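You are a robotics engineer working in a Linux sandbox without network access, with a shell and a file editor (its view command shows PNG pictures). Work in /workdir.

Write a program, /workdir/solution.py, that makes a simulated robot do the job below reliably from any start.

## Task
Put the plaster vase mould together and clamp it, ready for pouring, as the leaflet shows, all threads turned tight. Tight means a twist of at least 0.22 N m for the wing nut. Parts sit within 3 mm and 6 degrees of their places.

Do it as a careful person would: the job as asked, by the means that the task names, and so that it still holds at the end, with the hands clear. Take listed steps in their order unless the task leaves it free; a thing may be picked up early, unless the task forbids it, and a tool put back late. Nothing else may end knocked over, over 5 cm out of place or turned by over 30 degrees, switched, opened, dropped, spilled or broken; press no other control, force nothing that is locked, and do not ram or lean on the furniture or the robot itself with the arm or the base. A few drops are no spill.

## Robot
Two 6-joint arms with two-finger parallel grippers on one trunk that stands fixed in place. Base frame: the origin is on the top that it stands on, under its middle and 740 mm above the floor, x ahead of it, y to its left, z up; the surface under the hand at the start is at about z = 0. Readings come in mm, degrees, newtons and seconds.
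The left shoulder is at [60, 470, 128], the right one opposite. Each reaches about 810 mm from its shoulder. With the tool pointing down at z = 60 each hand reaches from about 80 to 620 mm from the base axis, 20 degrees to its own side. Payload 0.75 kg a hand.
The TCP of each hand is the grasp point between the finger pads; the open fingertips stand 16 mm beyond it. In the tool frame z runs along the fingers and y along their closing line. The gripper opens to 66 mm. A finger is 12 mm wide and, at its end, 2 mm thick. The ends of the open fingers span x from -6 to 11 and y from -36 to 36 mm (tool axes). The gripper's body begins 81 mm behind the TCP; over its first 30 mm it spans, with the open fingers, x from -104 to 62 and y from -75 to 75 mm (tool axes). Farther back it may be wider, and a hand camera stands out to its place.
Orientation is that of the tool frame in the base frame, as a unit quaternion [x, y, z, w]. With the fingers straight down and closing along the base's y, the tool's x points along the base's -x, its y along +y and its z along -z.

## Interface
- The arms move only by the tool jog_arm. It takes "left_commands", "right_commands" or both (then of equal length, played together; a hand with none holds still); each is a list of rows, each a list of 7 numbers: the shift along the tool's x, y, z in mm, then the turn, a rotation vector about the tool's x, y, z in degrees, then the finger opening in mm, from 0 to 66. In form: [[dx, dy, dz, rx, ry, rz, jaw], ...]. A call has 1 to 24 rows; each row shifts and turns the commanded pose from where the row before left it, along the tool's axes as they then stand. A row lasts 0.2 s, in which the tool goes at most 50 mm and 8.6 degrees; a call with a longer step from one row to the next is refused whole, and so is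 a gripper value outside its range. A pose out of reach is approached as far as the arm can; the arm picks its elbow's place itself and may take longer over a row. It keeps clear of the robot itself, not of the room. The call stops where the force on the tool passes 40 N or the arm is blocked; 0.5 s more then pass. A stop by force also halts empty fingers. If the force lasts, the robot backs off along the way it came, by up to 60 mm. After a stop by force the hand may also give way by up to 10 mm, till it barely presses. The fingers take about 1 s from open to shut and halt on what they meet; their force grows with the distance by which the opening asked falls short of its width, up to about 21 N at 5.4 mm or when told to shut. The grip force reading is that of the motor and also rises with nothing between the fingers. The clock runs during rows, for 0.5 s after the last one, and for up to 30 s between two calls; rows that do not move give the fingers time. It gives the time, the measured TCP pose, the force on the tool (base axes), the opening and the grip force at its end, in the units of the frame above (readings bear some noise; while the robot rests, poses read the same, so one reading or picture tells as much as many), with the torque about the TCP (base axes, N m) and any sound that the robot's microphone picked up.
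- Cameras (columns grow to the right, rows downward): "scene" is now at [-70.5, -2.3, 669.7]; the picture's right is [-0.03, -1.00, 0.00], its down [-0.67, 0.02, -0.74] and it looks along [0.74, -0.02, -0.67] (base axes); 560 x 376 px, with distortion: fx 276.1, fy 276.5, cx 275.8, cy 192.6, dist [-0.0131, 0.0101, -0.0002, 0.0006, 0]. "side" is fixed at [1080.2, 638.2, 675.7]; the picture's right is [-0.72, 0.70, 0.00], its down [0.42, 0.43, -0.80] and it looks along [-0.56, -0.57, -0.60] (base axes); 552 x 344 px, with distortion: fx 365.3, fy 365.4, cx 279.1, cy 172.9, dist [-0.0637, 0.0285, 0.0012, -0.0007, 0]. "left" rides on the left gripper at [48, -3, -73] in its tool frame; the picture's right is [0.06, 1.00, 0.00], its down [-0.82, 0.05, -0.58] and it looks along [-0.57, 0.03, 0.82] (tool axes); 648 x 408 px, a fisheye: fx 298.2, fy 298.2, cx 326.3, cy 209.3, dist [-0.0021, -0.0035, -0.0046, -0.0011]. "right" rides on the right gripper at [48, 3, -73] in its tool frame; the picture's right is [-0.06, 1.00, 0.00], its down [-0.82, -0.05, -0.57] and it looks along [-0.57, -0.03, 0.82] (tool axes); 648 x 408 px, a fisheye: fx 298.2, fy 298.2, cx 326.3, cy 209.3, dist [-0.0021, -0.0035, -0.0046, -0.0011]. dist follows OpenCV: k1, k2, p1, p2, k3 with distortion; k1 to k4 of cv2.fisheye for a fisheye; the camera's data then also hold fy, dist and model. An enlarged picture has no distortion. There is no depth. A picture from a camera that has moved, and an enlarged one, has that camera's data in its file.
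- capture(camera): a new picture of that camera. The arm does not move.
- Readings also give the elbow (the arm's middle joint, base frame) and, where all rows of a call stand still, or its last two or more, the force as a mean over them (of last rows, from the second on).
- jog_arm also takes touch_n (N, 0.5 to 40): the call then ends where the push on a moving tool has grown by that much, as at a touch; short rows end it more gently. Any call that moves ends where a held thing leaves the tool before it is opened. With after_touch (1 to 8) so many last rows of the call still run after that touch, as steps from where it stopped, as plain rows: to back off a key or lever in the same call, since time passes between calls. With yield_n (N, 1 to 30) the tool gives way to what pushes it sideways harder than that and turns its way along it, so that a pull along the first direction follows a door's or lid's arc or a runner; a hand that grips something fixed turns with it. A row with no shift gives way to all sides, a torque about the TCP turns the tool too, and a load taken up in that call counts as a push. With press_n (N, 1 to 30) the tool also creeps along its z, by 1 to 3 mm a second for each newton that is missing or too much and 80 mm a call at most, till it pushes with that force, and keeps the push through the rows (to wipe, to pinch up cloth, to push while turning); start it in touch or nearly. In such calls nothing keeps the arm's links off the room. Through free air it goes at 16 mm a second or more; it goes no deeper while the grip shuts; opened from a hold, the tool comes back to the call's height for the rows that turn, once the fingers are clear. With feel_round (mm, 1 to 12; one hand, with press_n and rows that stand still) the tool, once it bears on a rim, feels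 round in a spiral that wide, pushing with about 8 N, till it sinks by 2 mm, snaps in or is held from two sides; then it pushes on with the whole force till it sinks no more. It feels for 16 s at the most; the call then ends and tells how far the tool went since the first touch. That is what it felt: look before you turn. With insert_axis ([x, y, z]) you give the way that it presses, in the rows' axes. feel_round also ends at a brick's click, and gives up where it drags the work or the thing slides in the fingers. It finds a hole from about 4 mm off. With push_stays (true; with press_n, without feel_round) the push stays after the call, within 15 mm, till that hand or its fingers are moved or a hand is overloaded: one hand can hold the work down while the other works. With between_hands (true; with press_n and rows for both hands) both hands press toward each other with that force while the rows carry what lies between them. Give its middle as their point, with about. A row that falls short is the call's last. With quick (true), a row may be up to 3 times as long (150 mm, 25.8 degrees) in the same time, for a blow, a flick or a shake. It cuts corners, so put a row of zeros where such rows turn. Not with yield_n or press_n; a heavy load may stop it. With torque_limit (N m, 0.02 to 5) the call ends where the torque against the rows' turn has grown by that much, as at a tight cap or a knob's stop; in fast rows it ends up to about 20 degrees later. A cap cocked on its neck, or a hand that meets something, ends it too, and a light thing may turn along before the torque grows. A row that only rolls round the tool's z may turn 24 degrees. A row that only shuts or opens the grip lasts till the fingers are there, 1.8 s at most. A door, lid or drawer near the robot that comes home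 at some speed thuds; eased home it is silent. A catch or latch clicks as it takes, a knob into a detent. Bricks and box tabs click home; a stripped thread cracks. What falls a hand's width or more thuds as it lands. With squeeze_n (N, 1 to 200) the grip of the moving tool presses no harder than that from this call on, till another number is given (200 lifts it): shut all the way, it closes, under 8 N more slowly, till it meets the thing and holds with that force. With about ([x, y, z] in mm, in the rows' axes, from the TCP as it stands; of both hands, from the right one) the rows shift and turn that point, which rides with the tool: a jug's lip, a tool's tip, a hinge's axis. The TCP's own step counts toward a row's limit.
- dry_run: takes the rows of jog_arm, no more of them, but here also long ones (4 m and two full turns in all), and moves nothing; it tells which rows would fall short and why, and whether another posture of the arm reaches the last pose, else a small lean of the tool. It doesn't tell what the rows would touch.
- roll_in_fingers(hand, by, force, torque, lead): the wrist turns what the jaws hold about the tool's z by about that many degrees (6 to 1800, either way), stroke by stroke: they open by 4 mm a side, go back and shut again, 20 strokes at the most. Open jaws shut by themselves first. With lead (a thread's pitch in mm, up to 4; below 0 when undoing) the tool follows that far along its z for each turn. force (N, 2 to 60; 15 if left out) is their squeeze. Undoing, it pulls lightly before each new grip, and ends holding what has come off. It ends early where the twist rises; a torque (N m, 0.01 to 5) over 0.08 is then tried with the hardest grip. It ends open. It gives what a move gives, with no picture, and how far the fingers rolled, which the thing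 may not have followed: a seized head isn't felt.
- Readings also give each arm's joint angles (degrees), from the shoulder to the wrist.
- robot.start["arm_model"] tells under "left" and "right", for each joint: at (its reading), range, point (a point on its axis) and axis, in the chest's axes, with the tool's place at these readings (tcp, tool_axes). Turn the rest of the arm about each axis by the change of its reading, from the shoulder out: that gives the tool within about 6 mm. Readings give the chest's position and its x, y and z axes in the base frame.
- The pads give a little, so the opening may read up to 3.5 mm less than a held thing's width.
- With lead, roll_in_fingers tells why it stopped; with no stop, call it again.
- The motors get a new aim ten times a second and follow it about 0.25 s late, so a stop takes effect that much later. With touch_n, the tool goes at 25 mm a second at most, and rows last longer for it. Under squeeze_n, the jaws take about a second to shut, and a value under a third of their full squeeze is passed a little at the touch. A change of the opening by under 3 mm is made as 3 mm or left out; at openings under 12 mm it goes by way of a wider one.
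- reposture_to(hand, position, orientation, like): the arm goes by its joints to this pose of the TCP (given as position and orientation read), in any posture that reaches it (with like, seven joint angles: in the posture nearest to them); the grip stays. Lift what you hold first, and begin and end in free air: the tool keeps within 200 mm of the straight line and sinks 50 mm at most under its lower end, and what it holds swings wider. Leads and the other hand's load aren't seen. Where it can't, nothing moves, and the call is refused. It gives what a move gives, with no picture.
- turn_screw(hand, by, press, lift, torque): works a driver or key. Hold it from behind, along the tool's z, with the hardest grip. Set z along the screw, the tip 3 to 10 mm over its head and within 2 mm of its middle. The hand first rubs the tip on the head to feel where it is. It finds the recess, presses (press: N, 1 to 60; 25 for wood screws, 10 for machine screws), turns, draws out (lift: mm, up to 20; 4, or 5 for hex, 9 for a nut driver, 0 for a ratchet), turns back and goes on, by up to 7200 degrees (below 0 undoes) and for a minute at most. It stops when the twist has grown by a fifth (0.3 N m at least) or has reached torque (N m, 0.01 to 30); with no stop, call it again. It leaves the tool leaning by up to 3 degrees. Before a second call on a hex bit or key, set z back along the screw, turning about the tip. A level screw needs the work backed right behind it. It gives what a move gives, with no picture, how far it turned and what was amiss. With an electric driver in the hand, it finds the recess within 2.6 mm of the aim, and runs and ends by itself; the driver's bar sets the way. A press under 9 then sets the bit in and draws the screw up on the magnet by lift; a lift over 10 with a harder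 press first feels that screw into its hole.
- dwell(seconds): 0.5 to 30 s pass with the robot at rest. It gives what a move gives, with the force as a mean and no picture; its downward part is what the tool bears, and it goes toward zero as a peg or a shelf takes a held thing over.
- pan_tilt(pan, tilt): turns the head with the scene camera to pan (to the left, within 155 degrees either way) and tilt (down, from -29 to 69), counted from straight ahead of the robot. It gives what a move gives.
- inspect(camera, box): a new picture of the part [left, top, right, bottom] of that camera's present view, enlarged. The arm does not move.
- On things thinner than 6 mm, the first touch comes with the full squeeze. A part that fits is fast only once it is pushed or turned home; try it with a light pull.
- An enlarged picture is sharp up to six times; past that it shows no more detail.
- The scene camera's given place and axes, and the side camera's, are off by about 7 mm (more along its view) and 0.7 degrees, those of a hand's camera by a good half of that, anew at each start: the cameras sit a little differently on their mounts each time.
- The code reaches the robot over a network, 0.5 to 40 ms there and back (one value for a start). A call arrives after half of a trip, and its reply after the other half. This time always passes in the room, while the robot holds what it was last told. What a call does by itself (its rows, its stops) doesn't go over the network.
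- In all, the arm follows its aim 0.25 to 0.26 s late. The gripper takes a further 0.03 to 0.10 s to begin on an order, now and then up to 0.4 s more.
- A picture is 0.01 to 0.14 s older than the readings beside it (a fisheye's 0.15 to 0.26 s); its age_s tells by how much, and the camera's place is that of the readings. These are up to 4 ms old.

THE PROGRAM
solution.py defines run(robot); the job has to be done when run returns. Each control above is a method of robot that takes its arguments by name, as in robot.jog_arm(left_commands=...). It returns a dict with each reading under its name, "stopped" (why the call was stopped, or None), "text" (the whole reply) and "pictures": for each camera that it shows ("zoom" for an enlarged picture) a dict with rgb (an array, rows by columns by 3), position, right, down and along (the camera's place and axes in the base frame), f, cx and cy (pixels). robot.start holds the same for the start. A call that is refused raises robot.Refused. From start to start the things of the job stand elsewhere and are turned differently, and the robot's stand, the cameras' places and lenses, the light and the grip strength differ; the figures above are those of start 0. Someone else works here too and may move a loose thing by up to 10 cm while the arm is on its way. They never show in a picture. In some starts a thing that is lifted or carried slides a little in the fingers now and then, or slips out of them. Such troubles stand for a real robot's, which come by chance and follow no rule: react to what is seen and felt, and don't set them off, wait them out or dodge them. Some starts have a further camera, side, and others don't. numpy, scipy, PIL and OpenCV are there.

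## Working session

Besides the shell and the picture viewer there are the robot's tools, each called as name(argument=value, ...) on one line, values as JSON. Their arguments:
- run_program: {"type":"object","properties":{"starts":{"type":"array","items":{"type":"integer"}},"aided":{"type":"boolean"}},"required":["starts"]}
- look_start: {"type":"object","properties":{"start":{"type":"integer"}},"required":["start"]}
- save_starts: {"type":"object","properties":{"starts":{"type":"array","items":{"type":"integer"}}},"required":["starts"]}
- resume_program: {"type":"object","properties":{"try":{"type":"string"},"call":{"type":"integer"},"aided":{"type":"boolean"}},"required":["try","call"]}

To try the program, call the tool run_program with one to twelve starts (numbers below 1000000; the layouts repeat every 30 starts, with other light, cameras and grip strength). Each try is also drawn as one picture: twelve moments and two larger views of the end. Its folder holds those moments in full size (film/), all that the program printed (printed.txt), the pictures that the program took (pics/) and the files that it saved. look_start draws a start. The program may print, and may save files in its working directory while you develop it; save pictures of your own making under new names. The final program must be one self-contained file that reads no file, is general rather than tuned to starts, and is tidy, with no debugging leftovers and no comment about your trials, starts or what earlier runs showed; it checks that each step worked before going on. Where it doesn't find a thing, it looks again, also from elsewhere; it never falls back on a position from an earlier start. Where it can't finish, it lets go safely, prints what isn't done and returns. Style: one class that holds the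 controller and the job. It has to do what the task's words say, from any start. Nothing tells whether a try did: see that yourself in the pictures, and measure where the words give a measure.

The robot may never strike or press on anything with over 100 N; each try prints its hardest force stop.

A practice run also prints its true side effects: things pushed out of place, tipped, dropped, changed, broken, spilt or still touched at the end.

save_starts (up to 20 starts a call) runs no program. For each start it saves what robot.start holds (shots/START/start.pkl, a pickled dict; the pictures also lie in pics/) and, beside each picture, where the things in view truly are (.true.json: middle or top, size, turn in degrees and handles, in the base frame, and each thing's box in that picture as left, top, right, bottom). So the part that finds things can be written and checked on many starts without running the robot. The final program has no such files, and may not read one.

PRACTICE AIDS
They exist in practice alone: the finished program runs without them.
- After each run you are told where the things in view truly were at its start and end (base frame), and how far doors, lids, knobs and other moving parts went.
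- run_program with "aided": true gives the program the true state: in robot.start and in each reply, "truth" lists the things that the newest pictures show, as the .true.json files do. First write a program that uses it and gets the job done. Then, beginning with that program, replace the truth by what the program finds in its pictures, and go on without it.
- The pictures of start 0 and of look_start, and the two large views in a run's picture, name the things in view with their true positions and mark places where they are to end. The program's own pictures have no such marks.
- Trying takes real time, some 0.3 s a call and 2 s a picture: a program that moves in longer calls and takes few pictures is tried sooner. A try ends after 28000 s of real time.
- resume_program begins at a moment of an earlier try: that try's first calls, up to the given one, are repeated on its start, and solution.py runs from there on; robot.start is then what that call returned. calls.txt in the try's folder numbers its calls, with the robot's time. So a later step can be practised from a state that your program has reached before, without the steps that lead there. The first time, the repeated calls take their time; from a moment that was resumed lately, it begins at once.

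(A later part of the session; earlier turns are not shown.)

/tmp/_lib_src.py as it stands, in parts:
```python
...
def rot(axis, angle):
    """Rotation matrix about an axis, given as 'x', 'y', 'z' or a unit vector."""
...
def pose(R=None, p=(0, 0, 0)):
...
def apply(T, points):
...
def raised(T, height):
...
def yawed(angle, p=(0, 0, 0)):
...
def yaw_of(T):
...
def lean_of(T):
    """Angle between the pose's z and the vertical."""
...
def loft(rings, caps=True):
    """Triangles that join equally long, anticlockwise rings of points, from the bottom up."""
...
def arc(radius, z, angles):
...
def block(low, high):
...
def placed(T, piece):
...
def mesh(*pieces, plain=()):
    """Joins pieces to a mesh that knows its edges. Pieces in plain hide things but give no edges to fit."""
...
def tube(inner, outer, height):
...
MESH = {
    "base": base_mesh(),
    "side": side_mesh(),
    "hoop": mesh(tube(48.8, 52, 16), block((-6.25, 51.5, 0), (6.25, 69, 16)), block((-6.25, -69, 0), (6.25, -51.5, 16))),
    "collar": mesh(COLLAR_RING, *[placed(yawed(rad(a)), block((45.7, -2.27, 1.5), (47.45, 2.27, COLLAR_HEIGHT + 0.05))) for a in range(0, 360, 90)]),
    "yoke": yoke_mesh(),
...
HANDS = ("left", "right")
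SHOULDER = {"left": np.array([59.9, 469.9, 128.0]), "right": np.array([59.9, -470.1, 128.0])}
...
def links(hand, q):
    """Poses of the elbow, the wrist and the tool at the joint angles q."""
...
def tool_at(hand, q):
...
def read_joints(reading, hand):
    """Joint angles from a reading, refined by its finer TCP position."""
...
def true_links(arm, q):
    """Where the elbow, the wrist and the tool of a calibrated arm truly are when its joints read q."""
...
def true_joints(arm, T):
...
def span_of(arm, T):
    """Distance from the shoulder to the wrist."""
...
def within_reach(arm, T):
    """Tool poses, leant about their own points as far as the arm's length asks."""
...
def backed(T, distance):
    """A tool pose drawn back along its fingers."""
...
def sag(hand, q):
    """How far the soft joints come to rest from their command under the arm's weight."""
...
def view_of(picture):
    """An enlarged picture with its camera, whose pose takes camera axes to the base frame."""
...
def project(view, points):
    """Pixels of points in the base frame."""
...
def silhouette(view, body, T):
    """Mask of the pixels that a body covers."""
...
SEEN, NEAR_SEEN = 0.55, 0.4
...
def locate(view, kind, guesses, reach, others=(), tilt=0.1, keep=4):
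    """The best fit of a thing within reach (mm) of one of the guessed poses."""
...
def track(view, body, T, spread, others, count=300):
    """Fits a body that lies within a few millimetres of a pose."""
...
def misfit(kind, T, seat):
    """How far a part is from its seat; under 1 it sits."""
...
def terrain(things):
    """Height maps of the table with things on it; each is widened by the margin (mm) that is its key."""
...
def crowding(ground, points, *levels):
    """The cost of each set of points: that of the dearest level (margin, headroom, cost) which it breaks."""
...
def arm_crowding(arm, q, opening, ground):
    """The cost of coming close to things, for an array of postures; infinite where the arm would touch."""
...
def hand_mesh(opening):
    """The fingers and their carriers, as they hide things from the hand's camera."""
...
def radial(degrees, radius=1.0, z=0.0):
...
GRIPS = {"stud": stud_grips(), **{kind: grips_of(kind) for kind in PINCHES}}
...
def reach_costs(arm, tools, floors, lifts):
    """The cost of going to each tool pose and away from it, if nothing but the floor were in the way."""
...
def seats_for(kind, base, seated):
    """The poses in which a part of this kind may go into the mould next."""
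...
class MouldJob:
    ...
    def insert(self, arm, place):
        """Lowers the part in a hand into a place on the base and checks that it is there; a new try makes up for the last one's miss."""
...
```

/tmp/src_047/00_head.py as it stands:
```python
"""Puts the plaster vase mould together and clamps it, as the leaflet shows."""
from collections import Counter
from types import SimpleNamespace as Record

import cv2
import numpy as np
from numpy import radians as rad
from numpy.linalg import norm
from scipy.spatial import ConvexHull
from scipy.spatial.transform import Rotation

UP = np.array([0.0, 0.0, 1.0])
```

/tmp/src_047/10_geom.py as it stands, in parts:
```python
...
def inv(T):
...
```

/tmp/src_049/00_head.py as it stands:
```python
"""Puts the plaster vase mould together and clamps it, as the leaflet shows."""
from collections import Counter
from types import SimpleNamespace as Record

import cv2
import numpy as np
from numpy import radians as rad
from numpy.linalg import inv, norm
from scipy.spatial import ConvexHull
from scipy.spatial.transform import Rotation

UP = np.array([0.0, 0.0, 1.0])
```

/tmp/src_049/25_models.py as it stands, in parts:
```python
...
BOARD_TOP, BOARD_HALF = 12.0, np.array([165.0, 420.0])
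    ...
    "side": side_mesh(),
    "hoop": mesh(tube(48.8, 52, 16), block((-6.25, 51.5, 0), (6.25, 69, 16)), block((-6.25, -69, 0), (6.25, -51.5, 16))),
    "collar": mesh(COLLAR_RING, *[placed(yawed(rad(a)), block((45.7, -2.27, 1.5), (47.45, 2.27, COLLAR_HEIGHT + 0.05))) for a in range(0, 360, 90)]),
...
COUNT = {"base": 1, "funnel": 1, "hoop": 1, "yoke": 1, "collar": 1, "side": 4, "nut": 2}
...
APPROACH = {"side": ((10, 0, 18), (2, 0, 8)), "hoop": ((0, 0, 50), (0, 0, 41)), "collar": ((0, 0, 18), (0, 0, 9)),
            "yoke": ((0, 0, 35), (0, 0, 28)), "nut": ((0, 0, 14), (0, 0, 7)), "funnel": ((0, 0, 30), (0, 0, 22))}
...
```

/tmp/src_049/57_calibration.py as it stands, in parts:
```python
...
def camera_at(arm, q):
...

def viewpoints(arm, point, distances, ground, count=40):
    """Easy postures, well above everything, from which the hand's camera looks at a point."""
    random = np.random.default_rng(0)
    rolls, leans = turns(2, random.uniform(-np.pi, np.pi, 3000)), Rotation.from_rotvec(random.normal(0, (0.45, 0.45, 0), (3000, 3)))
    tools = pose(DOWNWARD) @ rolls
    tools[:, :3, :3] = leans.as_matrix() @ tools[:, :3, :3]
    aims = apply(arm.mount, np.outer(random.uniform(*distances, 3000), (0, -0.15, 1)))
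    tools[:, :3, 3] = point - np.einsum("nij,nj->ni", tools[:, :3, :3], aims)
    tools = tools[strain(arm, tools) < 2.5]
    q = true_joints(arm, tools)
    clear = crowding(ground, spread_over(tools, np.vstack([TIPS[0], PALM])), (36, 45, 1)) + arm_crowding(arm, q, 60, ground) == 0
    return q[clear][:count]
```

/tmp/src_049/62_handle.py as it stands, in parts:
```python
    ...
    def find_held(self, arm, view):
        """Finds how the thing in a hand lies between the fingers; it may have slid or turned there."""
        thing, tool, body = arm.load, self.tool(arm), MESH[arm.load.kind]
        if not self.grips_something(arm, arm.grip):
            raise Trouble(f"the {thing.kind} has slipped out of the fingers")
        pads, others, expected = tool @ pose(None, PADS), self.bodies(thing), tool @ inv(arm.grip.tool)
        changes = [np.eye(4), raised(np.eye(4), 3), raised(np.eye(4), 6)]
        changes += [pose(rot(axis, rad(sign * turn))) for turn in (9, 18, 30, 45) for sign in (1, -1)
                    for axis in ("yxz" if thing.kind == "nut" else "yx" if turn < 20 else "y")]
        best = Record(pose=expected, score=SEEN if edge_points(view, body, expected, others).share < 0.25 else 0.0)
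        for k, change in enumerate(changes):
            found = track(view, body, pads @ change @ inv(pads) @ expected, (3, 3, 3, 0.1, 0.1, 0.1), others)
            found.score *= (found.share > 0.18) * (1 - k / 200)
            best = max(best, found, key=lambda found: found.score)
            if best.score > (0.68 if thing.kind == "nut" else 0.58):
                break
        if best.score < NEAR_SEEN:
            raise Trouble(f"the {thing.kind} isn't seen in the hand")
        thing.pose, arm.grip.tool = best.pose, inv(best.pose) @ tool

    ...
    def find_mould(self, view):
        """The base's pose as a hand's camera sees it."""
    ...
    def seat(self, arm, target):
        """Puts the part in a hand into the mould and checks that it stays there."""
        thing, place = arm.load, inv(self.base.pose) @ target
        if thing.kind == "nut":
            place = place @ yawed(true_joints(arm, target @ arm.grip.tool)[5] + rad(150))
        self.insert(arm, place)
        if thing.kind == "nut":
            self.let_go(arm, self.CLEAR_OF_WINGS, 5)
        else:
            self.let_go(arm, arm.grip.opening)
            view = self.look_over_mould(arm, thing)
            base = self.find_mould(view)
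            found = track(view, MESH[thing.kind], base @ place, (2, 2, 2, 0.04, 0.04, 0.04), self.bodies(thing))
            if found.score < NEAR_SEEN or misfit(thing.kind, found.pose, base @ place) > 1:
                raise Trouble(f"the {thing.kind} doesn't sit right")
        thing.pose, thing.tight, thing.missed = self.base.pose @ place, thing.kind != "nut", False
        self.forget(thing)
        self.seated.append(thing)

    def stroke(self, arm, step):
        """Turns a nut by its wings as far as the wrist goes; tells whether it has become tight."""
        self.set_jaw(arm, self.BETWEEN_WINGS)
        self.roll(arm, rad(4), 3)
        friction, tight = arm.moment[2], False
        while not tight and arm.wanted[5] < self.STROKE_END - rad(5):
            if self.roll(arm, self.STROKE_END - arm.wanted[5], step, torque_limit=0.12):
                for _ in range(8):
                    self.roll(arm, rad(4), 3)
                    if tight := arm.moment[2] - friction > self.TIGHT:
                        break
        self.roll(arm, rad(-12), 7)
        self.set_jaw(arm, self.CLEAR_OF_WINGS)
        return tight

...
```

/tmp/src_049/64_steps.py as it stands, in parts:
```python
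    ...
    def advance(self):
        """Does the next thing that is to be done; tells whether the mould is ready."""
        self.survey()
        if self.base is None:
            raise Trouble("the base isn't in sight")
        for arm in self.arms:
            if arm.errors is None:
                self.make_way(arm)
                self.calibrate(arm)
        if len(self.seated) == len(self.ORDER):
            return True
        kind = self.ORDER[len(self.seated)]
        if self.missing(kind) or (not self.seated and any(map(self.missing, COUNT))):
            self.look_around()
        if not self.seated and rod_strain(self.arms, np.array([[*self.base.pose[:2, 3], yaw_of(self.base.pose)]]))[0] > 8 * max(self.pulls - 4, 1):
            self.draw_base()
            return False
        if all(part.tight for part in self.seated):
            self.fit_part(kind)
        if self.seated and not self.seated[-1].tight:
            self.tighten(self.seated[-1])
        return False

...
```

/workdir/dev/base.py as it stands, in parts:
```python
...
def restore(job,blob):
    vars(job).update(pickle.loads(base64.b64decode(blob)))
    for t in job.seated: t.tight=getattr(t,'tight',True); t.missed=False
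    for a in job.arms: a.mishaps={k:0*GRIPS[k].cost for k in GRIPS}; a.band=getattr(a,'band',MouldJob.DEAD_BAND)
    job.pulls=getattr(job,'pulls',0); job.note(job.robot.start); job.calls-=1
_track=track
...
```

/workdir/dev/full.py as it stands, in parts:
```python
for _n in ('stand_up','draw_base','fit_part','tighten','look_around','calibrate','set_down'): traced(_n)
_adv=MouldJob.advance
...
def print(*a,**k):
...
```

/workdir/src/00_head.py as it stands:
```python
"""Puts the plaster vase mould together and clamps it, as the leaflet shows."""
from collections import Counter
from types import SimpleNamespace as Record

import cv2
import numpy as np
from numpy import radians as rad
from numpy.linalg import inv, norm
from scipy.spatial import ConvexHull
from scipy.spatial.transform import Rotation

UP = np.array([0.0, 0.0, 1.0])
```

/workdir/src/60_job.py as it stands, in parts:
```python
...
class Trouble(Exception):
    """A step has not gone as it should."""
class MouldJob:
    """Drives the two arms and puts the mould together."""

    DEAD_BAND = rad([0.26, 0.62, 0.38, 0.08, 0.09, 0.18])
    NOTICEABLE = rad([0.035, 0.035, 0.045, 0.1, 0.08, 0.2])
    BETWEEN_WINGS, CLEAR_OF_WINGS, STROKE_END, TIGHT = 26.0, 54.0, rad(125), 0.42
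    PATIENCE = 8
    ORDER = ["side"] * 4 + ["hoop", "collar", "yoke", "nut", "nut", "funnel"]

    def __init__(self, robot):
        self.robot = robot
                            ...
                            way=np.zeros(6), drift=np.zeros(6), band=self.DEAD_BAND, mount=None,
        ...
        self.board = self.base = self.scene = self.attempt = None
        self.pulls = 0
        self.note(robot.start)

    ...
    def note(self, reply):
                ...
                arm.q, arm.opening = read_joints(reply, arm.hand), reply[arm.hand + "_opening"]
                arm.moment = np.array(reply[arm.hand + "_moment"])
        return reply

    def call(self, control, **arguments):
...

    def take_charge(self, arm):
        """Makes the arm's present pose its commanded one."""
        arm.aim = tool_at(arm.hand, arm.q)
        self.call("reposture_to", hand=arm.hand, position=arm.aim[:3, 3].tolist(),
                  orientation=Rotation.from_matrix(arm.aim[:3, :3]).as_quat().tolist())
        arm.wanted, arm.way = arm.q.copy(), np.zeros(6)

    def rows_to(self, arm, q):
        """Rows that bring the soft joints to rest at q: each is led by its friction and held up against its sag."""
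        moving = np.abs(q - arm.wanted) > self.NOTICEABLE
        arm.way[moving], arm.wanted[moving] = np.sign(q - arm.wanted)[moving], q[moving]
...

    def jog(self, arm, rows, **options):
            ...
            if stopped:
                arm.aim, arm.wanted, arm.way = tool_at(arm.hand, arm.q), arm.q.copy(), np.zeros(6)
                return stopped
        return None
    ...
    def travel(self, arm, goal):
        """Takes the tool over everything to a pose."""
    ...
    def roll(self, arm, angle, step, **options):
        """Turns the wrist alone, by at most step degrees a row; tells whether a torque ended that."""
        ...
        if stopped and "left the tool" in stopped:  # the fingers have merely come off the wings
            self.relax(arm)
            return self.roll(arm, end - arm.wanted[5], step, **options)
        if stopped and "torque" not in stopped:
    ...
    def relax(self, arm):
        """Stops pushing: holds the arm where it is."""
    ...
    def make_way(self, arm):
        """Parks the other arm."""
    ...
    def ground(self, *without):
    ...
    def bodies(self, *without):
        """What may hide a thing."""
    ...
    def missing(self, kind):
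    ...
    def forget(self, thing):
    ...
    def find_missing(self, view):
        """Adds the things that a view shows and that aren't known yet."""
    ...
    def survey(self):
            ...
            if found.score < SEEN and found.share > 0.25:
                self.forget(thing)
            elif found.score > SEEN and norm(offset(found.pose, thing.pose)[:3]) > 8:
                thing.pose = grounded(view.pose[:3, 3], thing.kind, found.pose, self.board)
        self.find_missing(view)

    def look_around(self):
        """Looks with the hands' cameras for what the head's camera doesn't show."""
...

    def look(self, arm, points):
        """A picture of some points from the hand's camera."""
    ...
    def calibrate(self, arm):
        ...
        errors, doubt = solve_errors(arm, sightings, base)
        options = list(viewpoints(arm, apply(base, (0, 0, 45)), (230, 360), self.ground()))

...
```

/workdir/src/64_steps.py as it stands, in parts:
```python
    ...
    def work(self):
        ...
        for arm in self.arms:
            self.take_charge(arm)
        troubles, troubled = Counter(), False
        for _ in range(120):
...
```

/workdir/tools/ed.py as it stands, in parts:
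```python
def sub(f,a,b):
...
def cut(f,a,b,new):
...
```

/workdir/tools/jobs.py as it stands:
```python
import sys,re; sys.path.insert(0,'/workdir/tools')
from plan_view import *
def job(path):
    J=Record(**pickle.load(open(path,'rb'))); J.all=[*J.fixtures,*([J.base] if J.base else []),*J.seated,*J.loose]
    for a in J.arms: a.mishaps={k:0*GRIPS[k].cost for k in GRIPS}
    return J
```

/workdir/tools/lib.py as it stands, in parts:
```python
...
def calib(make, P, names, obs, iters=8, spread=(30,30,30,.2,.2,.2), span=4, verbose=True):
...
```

```bash
cd /workdir && for r in runs/049_* runs/047_*; do echo "== $r"; grep -n -B4 -A3 "STOPPED" $r/log.txt | grep -v "roll q\|torque grew\|on rod\| v1[0-9][0-9] \|^--" | grep -B3 -A2 STOPPED | cut -c1-230; done | head -120
```

```text
== runs/049_start34
== runs/049_start36
34-   pull 1 [-25.9  96.6   0. ] ('right', np.float64(2.2), 30)
35-   v18 base score 0.83 share 0.89 moved [ 1.6  0.1  0.6 -0.1 -0.  -0.1]
36-   closed 13.2 33.0
37:   STOPPED stopped in row 4 (right hand): the force on the tool passed its limit at 40 N (the readings are from after the stop); the commanded pose is now the measured one
38-Trouble: the right arm was stopped: stopped in row 4 (right hand): the force on the tool passed its limit at 40 N (the readings are from after the stop); the commanded pose is now the measured one.
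39-   new ba(429,-20,116/0)
== runs/049_start41
20-   pull 1 [-160.    0.    0.] ('left', np.float64(2.9), 29)
21-   v12 base score 0.77 share 0.85 moved [ 0.1 -0.3  0.3  0.1 -0.  -0.1]
22-   closed 13.3 21.2
23:   STOPPED stopped in row 8 (left hand): the held thing left the tool; the commanded pose is now the measured one
24-Trouble: the left arm was stopped: stopped in row 8 (left hand): the held thing left the tool; the commanded pose is now the measured one.
25-   new ba(596,36,94/2)
--
39-   pull 1 [-160.    0.    0.] ('left', np.float64(2.6), 30)
40-   v24 base score 0.77 share 0.82 moved [ 0.1 -0.4 -0.1 -0.1  0.   0. ]
41-   closed 13.3 21.1
42:   STOPPED stopped in row 18 (left hand): the held thing left the tool; the commanded pose is now the measured one
43-Trouble: the left arm was stopped: stopped in row 18 (left hand): the held thing left the tool; the commanded pose is now the measured one.
44-   v25 nut score 0.14 share 0.82 moved [ 7.4  2.3  0.5 -1.1 -2.2  8.4]
--
66-   pull 1 [-58.   15.5   0. ] ('left', np.float64(1.4), 15)
67-   v38 base score 0.80 share 0.85 moved [ 1.  -0.1  0.2  0.   0.1 -0.1]
68-   closed 13.3 20.9
69:   STOPPED stopped in row 11 (left hand): the held thing left the tool; the commanded pose is now the measured one
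70-Trouble: the left arm was stopped: stopped in row 11 (left hand): the held thing left the tool; the commanded pose is now the measured one.
71-   new ba(423,25,70/0)
--
274-   plan nut left cost 19.7 n3 lean 39/35 s12 w12 at [19.  8. 21.] from [424. 488.] t91 r16 to [546. -16.  16.] t27 4.4s
275-   plan nut left cost 19.7 n3 lean 39/35 s12 w12 at [19.  8. 21.] from [424. 488.] t91 r16 to [546. -16.  16.] t27 4.3s
277-   closed 5.4 20.4
278:   STOPPED stopped in row 3 (left hand): the held thing left the tool; the commanded pose is now the measured one
279-Trouble: the left arm was stopped: stopped in row 3 (left hand): the held thing left the tool; the commanded pose is now the measured one.
280-CHECKPOINT 9 call 782
== runs/049_start54
== runs/049_start59
== runs/049_start62
== runs/047_start32
== runs/047_start39
== runs/047_start43
165-   v61 yoke score 0.87 share 0.53 moved [-0.   0.1  0.   0.9 -0.5  0.3]
166-   v61 base score 0.87 share 0.02 moved [ 0.3 -0.   0.   0.  -0.  -0. ]
167-   misfit 0.36 [ 0.3 -0.   0.4  1.3 -0.1 -0.1]
168:   STOPPED stopped in row 2 (left hand): the force on the tool passed its limit at 40 N (the readings are from after the stop); the commanded pose is now the measured one
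169-Trouble: the left arm was stopped: stopped in row 2 (left hand): the force on the tool passed its limit at 40 N (the readings are from after the stop); the commanded pose is now the measured one.
170-CHECKPOINT 8 call 430
== runs/047_start48
245-   v81 nut score 0.80 share 0.91 moved [  0.7   0.8  -2.3  -0.1  -0.1 -77. ]
247-   settle 7 calls, left [-1.1  0.9 -3.1]
257:   STOPPED stopped in row 4 (left hand): the held thing left the tool; the commanded pose is now the measured one
265-   v82 base score 0.82 share 0.30 moved [ 0.7  0.6 -0.1  0.1 -0.  -0.5]
```

```bash
cd /workdir && python3 - <<'E'
import sys; sys.path.insert(0,'tools')
from ed import *
sub('src/00_head.py','from types import','from contextlib import suppress\nfrom types import')
cut('src/60_job.py','    def take_charge','    def rows_to','''    def take_charge(self, arm):
        """Commands the pose that holds an arm where it is, so that the robot's own command is known."""
        arm.aim, arm.wanted, arm.way, arm.drift = tool_at(arm.hand, arm.q), arm.q.copy(), np.zeros(6), np.zeros(6)
        aim = tool_at(arm.hand, arm.q - sag(arm.hand, arm.q))
        with suppress(self.robot.Refused):
            reply = self.call("reposture_to", hand=arm.hand, position=aim[:3, 3].tolist(), like=list(arm.angles),
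                              orientation=Rotation.from_matrix(aim[:3, :3]).as_quat().tolist())
            arm.aim = tool_at(arm.hand, arm.q) if reply["stopped"] else aim

''')
sub('src/60_job.py','''                arm.aim, arm.wanted, arm.way = tool_at(arm.hand, arm.q), arm.q.copy(), np.zeros(6)
                return stopped''','''                self.take_charge(arm)
                return stopped''')
sub('src/60_job.py','''                arm.moment = np.array(reply[arm.hand + "_moment"])''','''                arm.angles, arm.moment = reply[arm.hand + "_joint angles"], reply[arm.hand + "_moment"]''')
sub('src/60_job.py','''            self.relax(arm)
            return self.roll(''','''            return self.roll(''')
sub('src/60_job.py','PATIENCE = 8','PATIENCE = 10')
E
grep -n "fit_part hoop" runs/049_start54/log.txt; sed -n '/fit_part hoop/,$p' runs/049_start54/log.txt | cut -c1-140 | head -70
```

```text
116:[461] fit_part hoop
157:[587] fit_part hoop
185:[683] fit_part hoop
204:[754] fit_part hoop
248:[916] fit_part hoop
267:[998] fit_part hoop
286:[1080] fit_part hoop
305:[1162] fit_part hoop
[461] fit_part hoop
   plan hoop left cost 2.0 n1 lean 15/15 s0 w12 at [ 0. 62. 19.] from [573. 245.] t0 r0 to [365. -17.  72.] t0 0.1s
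   plan hoop left cost 2.0 n1 lean 15/15 s0 w12 at [ 0. 62. 19.] from [573. 245.] t0 r0 to [365. -17.  72.] t0 0.2s
   v43 hoop score 0.87 share 0.92 moved [ 7.1 -8.2  3.3  0.2 -0.  -0.6]
   closed 13.0 31.1
   v44 hoop score 0.70 share 0.30 moved [ 0.2  0.1 -0.3 -0.   0.1 -0.3]
   plan hoop left cost 0.8 n1 lean 15/15 s0 w12 at [-1. 62. 20.] from [580. 237.] t0 r-0 to [365. -17.  72.] t0 0.0s
   v45 hoop score 0.55 share 0.30 moved [-1.8 -0.3  1.1 -0.   2.2  0.6]
   v45 hoop score 0.69 share 0.31 moved [ 2.1  0.5  1.   1.8 -0.2  0.4]
   v45 base score 0.53 share 0.44 moved [ 0.8 -0.   0.2 -0.6 -0.3  0.1]
   settle 3 calls, left [ 0.8 -0.2 -0.5]
   v46 hoop score 0.73 share 0.17 moved [ 0.1  0.2  0.6 -0.7 -0.7 -0.1]
   v46 base score 0.67 share 0.42 moved [-0.2  0.1  0.   0.1 -0.2  0.2]
   misfit 4.67 [-0.3  0.9 -9.3  9.5  2.3 -0.5]
   v47 hoop score 0.57 share 0.30 moved [-1.  -0.2  0.4  0.5  0.   0.8]
   v47 base score 0.74 share 0.54 moved [-0.1 -0.8  0.3 -0.2 -0.3  0.1]
   settle 3 calls, left [ 0.4 -0.2 -0.3]
   v48 hoop score 0.59 share 0.17 moved [-0.2  0.2  1.2  0.4 -0.3  0.2]
   v48 hoop score 0.70 share 0.17 moved [ 0.8  0.1  1.1 -0.4 -0.8 -0.7]
   v48 base score 0.68 share 0.42 moved [ 0.  -0.4  0.1 -0.  -0.3  0.2]
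   misfit 1.68 [-4.1  0.3  0.8 -0.7  5.9 -3.5]
   v49 hoop score 0.63 share 0.29 moved [-0.   0.9  0.8  3.4 -0.5  0.3]
   v49 base score 0.76 share 0.50 moved [ 0.1 -0.4  0.3 -0.2 -0.4  0.1]
   settle 3 calls, left [-0.6  0.2 -0.9]
   v50 hoop score 0.52 share 0.17 moved [-1.4  0.2  1.4 -0.7 -1.3  1. ]
   v50 hoop score 0.58 share 0.20 moved [ 0.3  0.5 -0.9 -2.3  0.5  0.8]
   v50 base score 0.68 share 0.40 moved [-0.1 -0.2  0.1 -0.  -0.2  0.2]
   misfit 4.49 [-1.3  0.9 -9.   0.3  2.6  0.6]
   v51 hoop score 0.34 share 0.30 moved [ 1.3  0.5  1.1 -0.4 -1.7  0.6]
   v51 hoop score 0.48 share 0.32 moved [ 0.8 -0.5  1.3 -0.1 -2.4 -0.5]
   v51 hoop score 0.56 share 0.15 moved [ 0.9  0.4  1.1 -0.6  2.   1.4]
   v51 hoop score 0.69 share 0.11 moved [-1.2  0.4  0.  -2.1  6.1  0.7]
   v51 base score 0.78 share 0.48 moved [ 0.3 -0.4  0.3 -0.1 -0.4  0.1]
   settle 3 calls, left [ 0.8  0.3 -0.1]
   v52 hoop score 0.45 share 0.19 moved [ 0.1 -0.3 -0.  -0.5 -0.  -0. ]
   v52 base score 0.71 share 0.46 moved [ 0.1 -0.4 -0.  -0.1 -0.1  0.2]
   misfit 2.66 [ 2.4  1.1 -5.3 -0.3  0.1 -0.2]
Trouble: the hoop doesn't go into its seat.
CHECKPOINT 5 call 355
   v53 mould score 0.74 share 0.64 moved [-2.3  0.5 -0.  -0.  -0.   0.1]
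   new ho(575,240,9/0)
[587] fit_part hoop
   plan hoop left cost 5.5 n1 lean 15/15 s0 w12 at [ 0. 62. 19.] from [575. 240.] t0 r0 to [368. -17.  72.] t0 0.1s
   plan hoop left cost 5.5 n1 lean 15/15 s0 w12 at [ 0. 62. 19.] from [575. 240.] t0 r0 to [368. -17.  72.] t0 0.1s
   v54 hoop score 0.86 share 0.91 moved [ 6.4 -2.6  3.5  0.2 -0.1 -0.6]
   closed 13.0 31.1
   v55 hoop score 0.70 share 0.31 moved [ 0.8  0.2  1.  -0.1  0.1  0.3]
   plan hoop left cost 0.8 n1 lean 14/15 s0 w12 at [-1. 62. 18.] from [581. 237.] t1 r-1 to [368. -17.  72.] t0 0.0s
   v56 hoop score 0.65 share 0.30 moved [-0.8  0.   1.1 -0.3  1.3  0.1]
   v56 base score 0.76 share 0.46 moved [ 0.1 -0.1  0.2 -0.1 -0.2  0.2]
   settle 7 calls, left [ 0.3  1.  -0.1]
   v57 hoop score 0.61 share 0.18 moved [-1.   0.1  0.8  0.2  0.1  0.3]
   v57 hoop score 0.68 share 0.17 moved [ 0.9  0.3  0.5  0.4 -0.8  1. ]
   v57 base score 0.67 share 0.42 moved [-0.  -0.2  0.3  0.  -0.3  0.2]
   misfit 2.01 [-4.8  1.5  3.  -0.2  5.1 -3.2]
   v58 hoop score 0.58 share 0.30 moved [-0.6  0.5  0.1  1.9  0.4  0.2]
   v58 base score 0.79 share 0.48 moved [ 0.3 -0.7  0.3 -0.2 -0.5  0.2]
   settle 5 calls, left [0.6 0.4 0.4]
   v59 hoop score 0.52 share 0.20 moved [ 0.2  0.4  0.1 -1.   0.5  0.5]
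   v59 hoop score 0.64 share 0.19 moved [-0.   0.2  0.4  0.6  0.6 -0.2]
   v59 base score 0.71 share 0.41 moved [ 0.2 -0.4  0.3 -0.  -0.3  0.2]
   misfit 9.19 [ -0.8   3.5 -18.4  18.    0.6   0.3]
   v60 hoop score 0.52 share 0.30 moved [ 0.9  0.1 -0.2  0.5 -0.2 -0.1]
   v60 hoop score 0.67 share 0.28 moved [ 1.7  0.9  0.4  1.2 -0.1  0.3]
   v60 base score 0.78 share 0.57 moved [ 0.4 -0.9  0.  -0.4 -0.3  0.1]
Trouble: the hoop has turned in the fingers.
CHECKPOINT 6 call 415
   v61 mould score 0.74 share 0.64 moved [-2.2  0.4 -0.  -0.  -0.   0.2]
   new ho(576,241,9/0)
[683] fit_part hoop
```

```bash
cd /workdir && python3 tools/mont.py view/a.png 3 0.62 runs/049_start54/v04[4568].jpg runs/049_start54/v05[09].jpg && python3 -c "
import cv2; print(cv2.imread('view/a.png').shape)"
```

```text
(804, 1206, 3)
```

View /workdir/view/a.png

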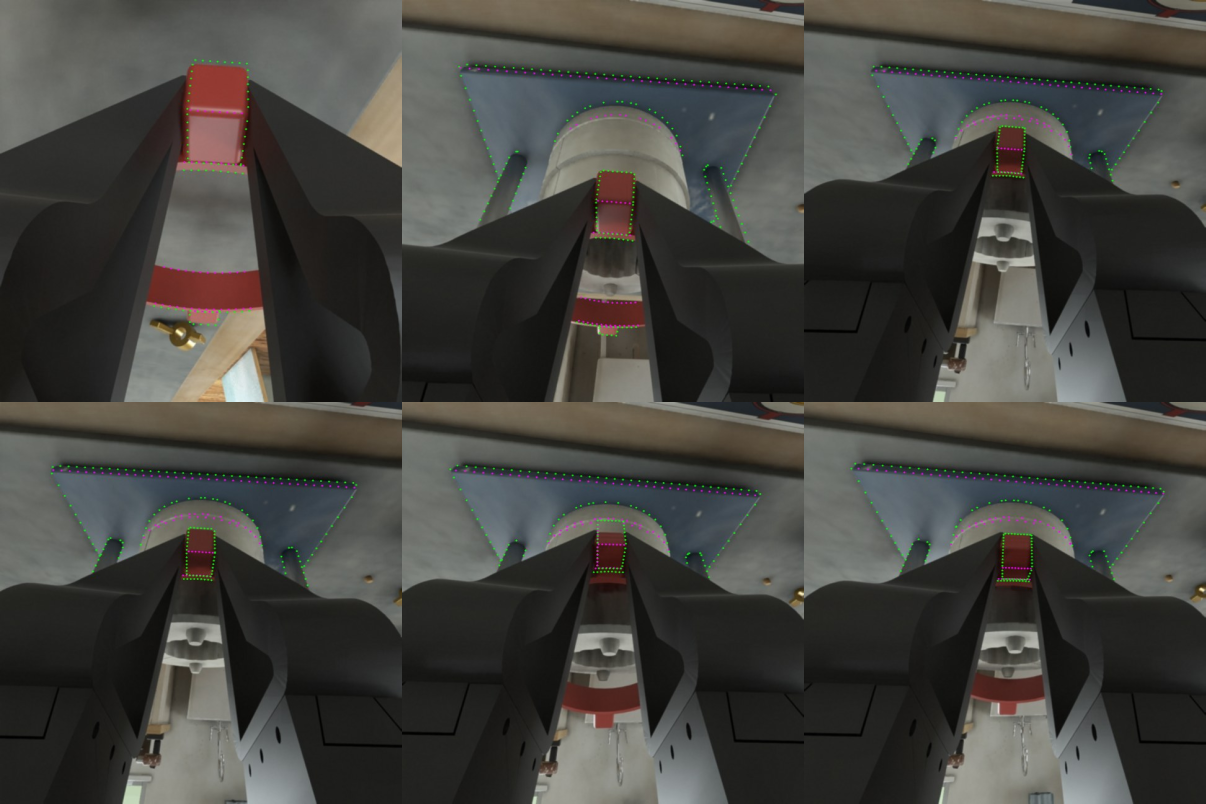

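```bash
cd /workdir && cat > /tmp/a.py <<'E'
import sys,re; sys.path.insert(0,'tools')
from lib import *
def load(f):
    d=pickle.load(open(f,'rb')); v=view_of(d['pic']); v.pose=d['pose']; v.blockers=[(hand_mesh(d['opening']),d['tool'])]; return v,d
obs=[]
for run in sorted(glob.glob('runs/04[79]_*')):
    log=open(run+'/log.txt').read()
    if 'fit_part hoop' not in log: continue
    ns=[int(n) for n in re.findall(r'v(\d+) hoop score',log.split('fit_part hoop')[1])]
    ns=sorted(set(ns))[:3]
    # third view holds the pose found in the second
    v0,d0=load(f'{run}/v{ns[1]:03d}.pkl'); v1,d1=load(f'{run}/v{ns[2]:03d}.pkl')
    T=[p for k,p in d1['things'] if k=='hoop'][0]
    r=track(v0,MESH['hoop'],T,(3,3,3,.1,.1,.1),[]); print(run,ns,round(r.score,2),round(r.share,2)); obs.append([v0,r.pose])
    v,d=load(f'{run}/v{ns[0]:03d}.pkl'); T=[p for k,p in d0['things'] if k=='hoop'][0]
    r=locate(v,'hoop',[T],8); obs.append([v,r.pose])
def make(P):
    return mesh(tube(P['i'],P['o'],16),*[placed(yawed(a),loft([[(x,y,z) for x,z in ((-P['w'],z0),(-P['w'],z1),(P['w'],z1),(P['w'],z0))] for y,z0,z1 in ((51.5,P['a'],P['b']),(P['e'],P['c'],P['d']))])) for a in (0,np.pi)])
P=dict(i=48.8,o=52,w=6.25,e=69,a=0,b=16,c=0,d=16)
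calib(make,dict(P),[],obs,3,spread=(3,3,3,.05,.05,.05))
calib(make,P,list(P),obs,10,spread=(3,3,3,.05,.05,.05),span=6)
E
python3 /tmp/a.py
```

```text
runs/047_start39 [57, 58, 59] 0.67 0.32
runs/047_start43 [43, 44, 45] 0.69 0.32
runs/047_start48 [42, 43, 44] 0.65 0.32
runs/049_start34 [43, 44, 45] 0.7 0.31
runs/049_start36 [53, 54, 55] 0.69 0.31
runs/049_start41 [68, 69, 70] 0.66 0.3
runs/049_start54 [43, 44, 45] 0.69 0.3
runs/049_start59 [59, 60, 61] 0.87 0.54
runs/049_start62 [46, 47, 48] 0.61 0.32Traceback (most recent call last):
  File "/tmp/a.py", line 20, in <module>
    calib(make,dict(P),[],obs,3,spread=(3,3,3,.05,.05,.05))
    ~~~~~^^^^^^^^^^^^^^^^^^^^^^^^^^^^^^^^^^^^^^^^^^^^^^^^^^
  File "/workdir/tools/lib.py", line 26, in calib
    S=np.stack([np.sum(((d[ed[:,0]]*(1-e.part)+d[ed[:,1]]*e.part)@T[:3,:3].T)*J[:,:3],1) for d in dm],1)
    raise ValueError('need at least one array to stack')
ValueError: need at least one array to stack
```

```bash
cd /workdir && sed -i "s/^calib(make,dict(P),\[\]/calib(make,dict(P),['i']/" /tmp/a.py && python3 /tmp/a.py | tail -2
```

```text
{'i': 48.89} [0.69 0.88 0.68 0.84 0.66 0.87 0.7  0.88 0.7  0.89 0.67 0.9  0.68 0.88 0.87 0.87 0.59 0.88]
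{'i': 49.35, 'o': 52.5, 'w': 6.31, 'e': 68.82, 'a': -0.77, 'b': 15.57, 'c': 0.01, 'd': 15.96} [0.71 0.85 0.73 0.85 0.75 0.82 0.68 0.9  0.74 0.85 0.71 0.91 0.68 0.88 0.88 0.87 0.7  0.88]
```

```bash
cd /workdir && python3 - <<'E'
import sys; sys.path.insert(0,'tools')
from ed import *
sub('src/25_models.py','block((-6.25, 51.5, 0), (6.25, 69, 16)), block((-6.25, -69, 0), (6.25, -51.5, 16))','block((-6.25, 51.5, 0), (6.25, 68.6, 16)), block((-6.25, -68.6, 0), (6.25, -51.5, 16))')
sub('src/60_job.py','        self.pulls = 0\n','        self.pulls, self.random = 0, np.random.default_rng(0)\n')
cut('src/60_job.py','    def look_around','    def look(self','''    def view_point(self, spot, distances, slant):
        """Takes the nearer hand's camera to look at a spot at about that slant; gives the arm, if it can."""
        arm = min(self.arms, key=lambda arm: norm(SHOULDER[arm.hand] - spot))
        postures = viewpoints(arm, spot, distances, self.ground(), self.random)
        if not len(postures):
            return None
        self.make_way(arm)
        arm.jaw = 66.0
        self.travel(arm, true_links(arm, min(postures, key=lambda q: abs(np.pi - lean_of(camera_at(arm, q)) - slant)))[2])
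        self.call("dwell", seconds=0.5)
        return arm

    def look_around(self):
        """Looks with the hands' cameras for what the head's camera doesn't show."""
        spots = [apply(self.board, (x, y, BOARD_TOP)) for x in (110, -90) for y in (-330, -110, 110, 330)]
        for spot in sorted(spots, key=lambda spot: norm(spot - self.base.pose[:3, 3] - (100, 0, 0))):
            if any(map(self.missing, COUNT)) and (arm := self.view_point(spot, (280, 360), 0)):
                view = self.look(arm, spot + arc(170, 0, rad(np.arange(0, 360, 45))))
                view.grey = np.median(view.rgb[silhouette(view, MESH["board"], self.board) > silhouette(view, *view.blockers[0])], axis=0)
                self.find_missing(view)

    def look_in_mould(self, kind):
        """Looks for a lost part in the mould, where it may sit in its seat or hang askew."""
        places = [inv(self.base.pose) @ T for T in seats_for(kind, self.base.pose, self.seated).poses]
        if not (arm := self.view_point(apply(self.base.pose, (0, 0, 80)), (220, 300), rad(35))):
            return
        view = self.look(arm, apply(self.base.pose, [(x, y, z) for x in (-100, 100) for y in (-70, 70) for z in (0, 160)]))
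        base, high = self.find_mould(view), APPROACH[kind][1][2]
        leans = [np.eye(4)] + [pose(rot(radial(a), rad(12)), (0, 0, MESH[kind].radius / 8)) for a in range(0, 360, 45)]
        guesses = [base @ raised(place, z) @ lean for place in places for z in np.linspace(0, high, 4) for lean in leans]
        found = locate(view, kind, guesses, 8, self.bodies(), 0.1, 12)
        if found.score > SEEN and found.share > 0.25:
            thing = Record(kind=kind, pose=self.base.pose @ inv(base) @ found.pose)
            place = min(places, key=lambda place: misfit(kind, found.pose, base @ place))
            if kind == "nut" and norm((found.pose - base @ place)[:2, 3]) < 4:
                self.note_seated(thing, pose(rot("z", yaw_of(inv(base) @ found.pose)), place[:3, 3]))
            elif misfit(kind, found.pose, base @ place) < 1:
                self.note_seated(thing, place)
            else:
                self.loose.append(thing)

    def note_seated(self, thing, place):
        self.forget(thing)
        thing.pose, thing.tight, thing.missed = self.base.pose @ place, thing.kind != "nut", False
        self.seated.append(thing)

''')
sub('src/60_job.py','(230, 360), self.ground()))','(230, 360), self.ground(), self.random))')
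sub('src/57_calibration.py','def viewpoints(arm, point, distances, ground, count=40):','def viewpoints(arm, point, distances, ground, random):')
sub('src/57_calibration.py','    random = np.random.default_rng(0)\n','')
sub('src/57_calibration.py','q[clear][:count]','q[clear][:40]')
sub('src/60_job.py','''        changes += [pose(rot(axis, rad(sign * turn))) for turn in (9, 18, 30, 45) for sign in (1, -1)
                    for axis in ("yxz" if thing.kind == "nut" else "yx" if turn < 20 else "y")]
''','''        turn = min(9 / norm(apply(inv(pads) @ expected, body.points), axis=1).max(), rad(9))
        changes += [pose(rot(axis, sign * k * turn)) for k in range(1, 6) for sign in (1, -1)
                    for axis in ("yxz" if thing.kind == "nut" else "yx" if k < 3 else "y")]
''')
sub('src/60_job.py','(found.share > 0.18)','(found.share > (0.25 if thing.kind == "hoop" else 0.18))')
cut('src/62_handle.py','''                raise Trouble(f"the {thing.kind} doesn't sit right")''','    def stroke','''                self.forget(thing)
                raise Trouble(f"the {thing.kind} isn't seen to sit right")
        self.note_seated(thing, place)

''')
sub('src/64_steps.py','''        if self.missing(kind) or (not self.seated and any(map(self.missing, COUNT))):
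            self.look_around()
''','''        if self.missing(kind) and self.reachable:
            self.look_in_mould(kind)
''') if 0 else None
E
sed -n '/def advance/,/def free_hands/p' src/64_steps.py
```

```text
    def advance(self):
        """Does the next thing that is to be done; tells whether the mould is ready."""
        self.survey()
        if self.base is None:
            raise Trouble("the base isn't in sight")
        for arm in self.arms:
            if arm.errors is None:
                self.make_way(arm)
                self.calibrate(arm)
        if len(self.seated) == len(self.ORDER):
            return True
        kind = self.ORDER[len(self.seated)]
        if self.missing(kind) or (not self.seated and any(map(self.missing, COUNT))):
            self.look_around()
        if not self.seated and rod_strain(self.arms, np.array([[*self.base.pose[:2, 3], yaw_of(self.base.pose)]]))[0] > 8 * max(self.pulls - 4, 1):
            self.draw_base()
            return False
        if all(part.tight for part in self.seated):
            self.fit_part(kind)
        if self.seated and not self.seated[-1].tight:
            self.tighten(self.seated[-1])
        return False

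    def free_hands(self):Traceback (most recent call last):
  File "<stdin>", line 56, in <module>
  File "/workdir/tools/ed.py", line 2, in sub
    f='/workdir/'+f; s=open(f).read(); assert s.count(a)==1,(f,a,s.count(a)); open(f,'w').write(s.replace(a,b))
                                              ^^^^^^^^^^^^^
AssertionError: ('/workdir/src/60_job.py', '        changes += [pose(rot(axis, rad(sign * turn))) for turn in (9, 18, 30, 45) for sign in (1, -1)\n                    for axis in ("yxz" if thing.kind == "nut" else "yx" if turn < 20 else "y")]\n', 0)
```

```bash
cd /workdir && python3 - <<'E'
import sys; sys.path.insert(0,'tools')
from ed import *
sub('src/62_handle.py','''        changes += [pose(rot(axis, rad(sign * turn))) for turn in (9, 18, 30, 45) for sign in (1, -1)
                    for axis in ("yxz" if thing.kind == "nut" else "yx" if turn < 20 else "y")]
''','''        turn = min(9 / norm(apply(inv(pads) @ expected, body.points), axis=1).max(), rad(9))
        changes += [pose(rot(axis, sign * k * turn)) for k in range(1, 6) for sign in (1, -1)
                    for axis in ("yxz" if thing.kind == "nut" else "yx" if k < 3 else "y")]
''')
sub('src/62_handle.py','(found.share > 0.18)','(found.share > (0.25 if thing.kind == "hoop" else 0.18))')
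cut('src/62_handle.py','''                raise Trouble(f"the {thing.kind} doesn't sit right")''','    def stroke','''                self.forget(thing)
                raise Trouble(f"the {thing.kind} isn't seen to sit right")
        self.note_seated(thing, place)

''')
sub('src/64_steps.py','''        kind = self.ORDER[len(self.seated)]
''','''        kind, count = self.ORDER[len(self.seated)], len(self.seated)
        if self.missing(kind):
            self.look_in_mould(kind)
''')
sub('src/64_steps.py','if all(part.tight for part in self.seated):','if sum(part.tight for part in self.seated) == len(self.seated) == count:')
E
sed -i "s/job.pulls=getattr(job,'pulls',0);/job.pulls=getattr(job,'pulls',0); job.random=getattr(job,'random',np.random.default_rng(0));/" dev/base.py
sed -i "s/'look_around','calibrate'/'look_around','look_in_mould','calibrate'/" dev/full.py
cat > /tmp/a.py <<'E'
import sys,re; sys.path.insert(0,'tools')
from jobs import *
log=open('runs/049_start59/log.txt').read()
n=re.findall(r'CHECKPOINT (\d+)',log); print(n)
J=job(f'runs/049_start59/cp_{n[-1]}.pkl'); print([t.kind for t in J.seated], J.base.pose[:2,3], np.degrees(yaw_of(J.base.pose)))
nut=[t for t in J.loose if t.kind=='nut'][0]
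ground=terrain([t for t in J.all if t is not nut]); goals=seats_for('nut',J.base.pose,J.seated)
G=GRIPS['nut']; arm=J.arms[1]
for T in goals.poses:
    tools=T@G.tool[G.seats]
    print(T[:3,3],'span',span_of(arm,tools),'reach',reach_costs(arm,tools[None],np.array([12.]),np.array([goals.lift])))
    for back in (0,20,55):
        t=within_reach(arm,backed(tools,back)); q=true_joints(arm,t)
        elbow, wrist, tool = true_links(arm, q)
        shoulder, part = apply(arm.stand, SHOULDER[arm.hand]), np.linspace(0.2, 1, 9)[:, None]
        elbow, wrist = elbow[:, None, :3, 3], wrist[:, None, :3, 3]
        limbs = np.concatenate([shoulder + part * (elbow - shoulder), elbow + part * (wrist - elbow)], axis=1)
        print('  ',back,arm_crowding(arm,q,G.opening[G.seats],ground),'limbs',crowding(ground, limbs, (36, 30, np.inf), (36, 60, 1.0)))
print(J.fixtures[2].pose[:3,3], limbs[0].round())
E
python3 /tmp/a.py
```

```text
['1', '2', '3', '4', '5', '6', '7', '8', '9', '10', '11', '12', '13', '14', '15', '16']
['side', 'side', 'side', 'side', 'hoop', 'collar', 'yoke', 'nut'] [427.96  -3.57] 98.37090261823523
[439.31 -80.74 146.2 ] span [586.45 584.81] reach [[2.5  2.26]]
   0 [inf inf] limbs [inf inf]
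   20 [inf inf] limbs [inf inf]
   55 [inf inf] limbs [inf inf]
[439.31 -80.74 146.2 ] span [584.53 586.73] reach [[2.22 2.54]]
   0 [inf inf] limbs [inf inf]
   20 [inf inf] limbs [inf inf]
   55 [inf inf] limbs [inf inf]
[439.31 -80.74 146.2 ] span [584.81 586.45] reach [[2.26 2.5 ]]
   0 [inf inf] limbs [inf inf]
   20 [inf inf] limbs [inf inf]
   55 [inf inf] limbs [inf inf]
[439.31 -80.74 146.2 ] span [586.73 584.53] reach [[2.54 2.22]]
   0 [inf inf] limbs [inf inf]
   20 [inf inf] limbs [inf inf]
   55 [inf inf] limbs [inf inf]
[ 171.29 -129.67   -1.03] [[  94. -427.  168.]
 [ 111. -411.  187.]
 [ 128. -394.  207.]
 [ 144. -377.  226.]
 [ 161. -361.  246.]
 [ 177. -344.  265.]
 [ 194. -327.  285.]
 [ 211. -311.  304.]
 [ 227. -294.  324.]
 [ 268. -254.  343.]
 [ 288. -233.  352.]
 [ 308. -213.  362.]
 [ 328. -193.  371.]
 [ 348. -173.  381.]
 [ 368. -153.  390.]
 [ 388. -133.  400.]
 [ 409. -113.  409.]
 [ 429.  -93.  419.]]
```

```bash
cd /workdir && cat > /tmp/a.py <<'E'
import sys,re; sys.path.insert(0,'tools')
from lib import *
ys=[]
for s in range(30):
    f=glob.glob(f'shots/{s}/**/*scene*.true.json',recursive=True)
    if f:
        t=json.load(open(f[0])); t=t if isinstance(t,list) else t.get('things',t)
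        ys+=[(s,[round(v) for v in x['centre'][:2]]) for x in t if 'leaflet' in x['name']]
print(ys)
ims=[]
for s in range(30):
    d=pickle.load(open(f'shots/{s}/start.pkl','rb'))
    if 'side' not in d['pictures']: continue
    p=d['pictures']['side']; v=view_of(p); k=3
    im=cv2.resize(p['rgb'][...,::-1],None,fx=k,fy=k,interpolation=cv2.INTER_CUBIC)
    P=[]
    for h in HANDS:
        e,w,t=links(h,read_joints(d,h)); knee=apply(e,(-59.55,0,0))
        for part in np.linspace(.2,1,5):
            c=SHOULDER[h]+part*(knee-SHOULDER[h])
            ring=c+np.array([e[:3,:3]@(x,y,0) for x,y in((-20,-20),(20,-20),(20,20),(-20,20))])
            cv2.polylines(im,[((project(v,ring)+.5)*k).astype(np.int32)],True,(0,255,0),1)
        c=((project(v,(knee+SHOULDER[h])/2)+.5)*k).astype(int); P.append(c)
    for c in P:
        x0,y0=np.clip(c-(170,230),0,np.array(im.shape[1::-1])-(340,460)); ims.append(im[y0:y0+460,x0:x0+340])
    if len(ims)>=4: break
cv2.imwrite('view/a.png',np.hstack(ims))
E
python3 /tmp/a.py
```

```text
[(0, [166, -44]), (1, [169, -23]), (2, [169, -67]), (3, [164, -4]), (4, [163, 7]), (5, [171, 43]), (6, [166, -20]), (7, [161, 85]), (8, [170, 10]), (9, [170, -30]), (10, [165, 72]), (11, [170, 53]), (12, [163, 38]), (13, [164, -37]), (14, [167, -24]), (15, [170, 20]), (16, [169, -6]), (17, [172, -86]), (18, [170, -30]), (19, [171, -42]), (20, [181, 13]), (21, [162, 18]), (22, [164, 37]), (23, [163, 65]), (24, [164, -36]), (25, [170, -80]), (26, [163, -106]), (27, [169, -106]), (28, [167, 3]), (29, [166, -138])]
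```

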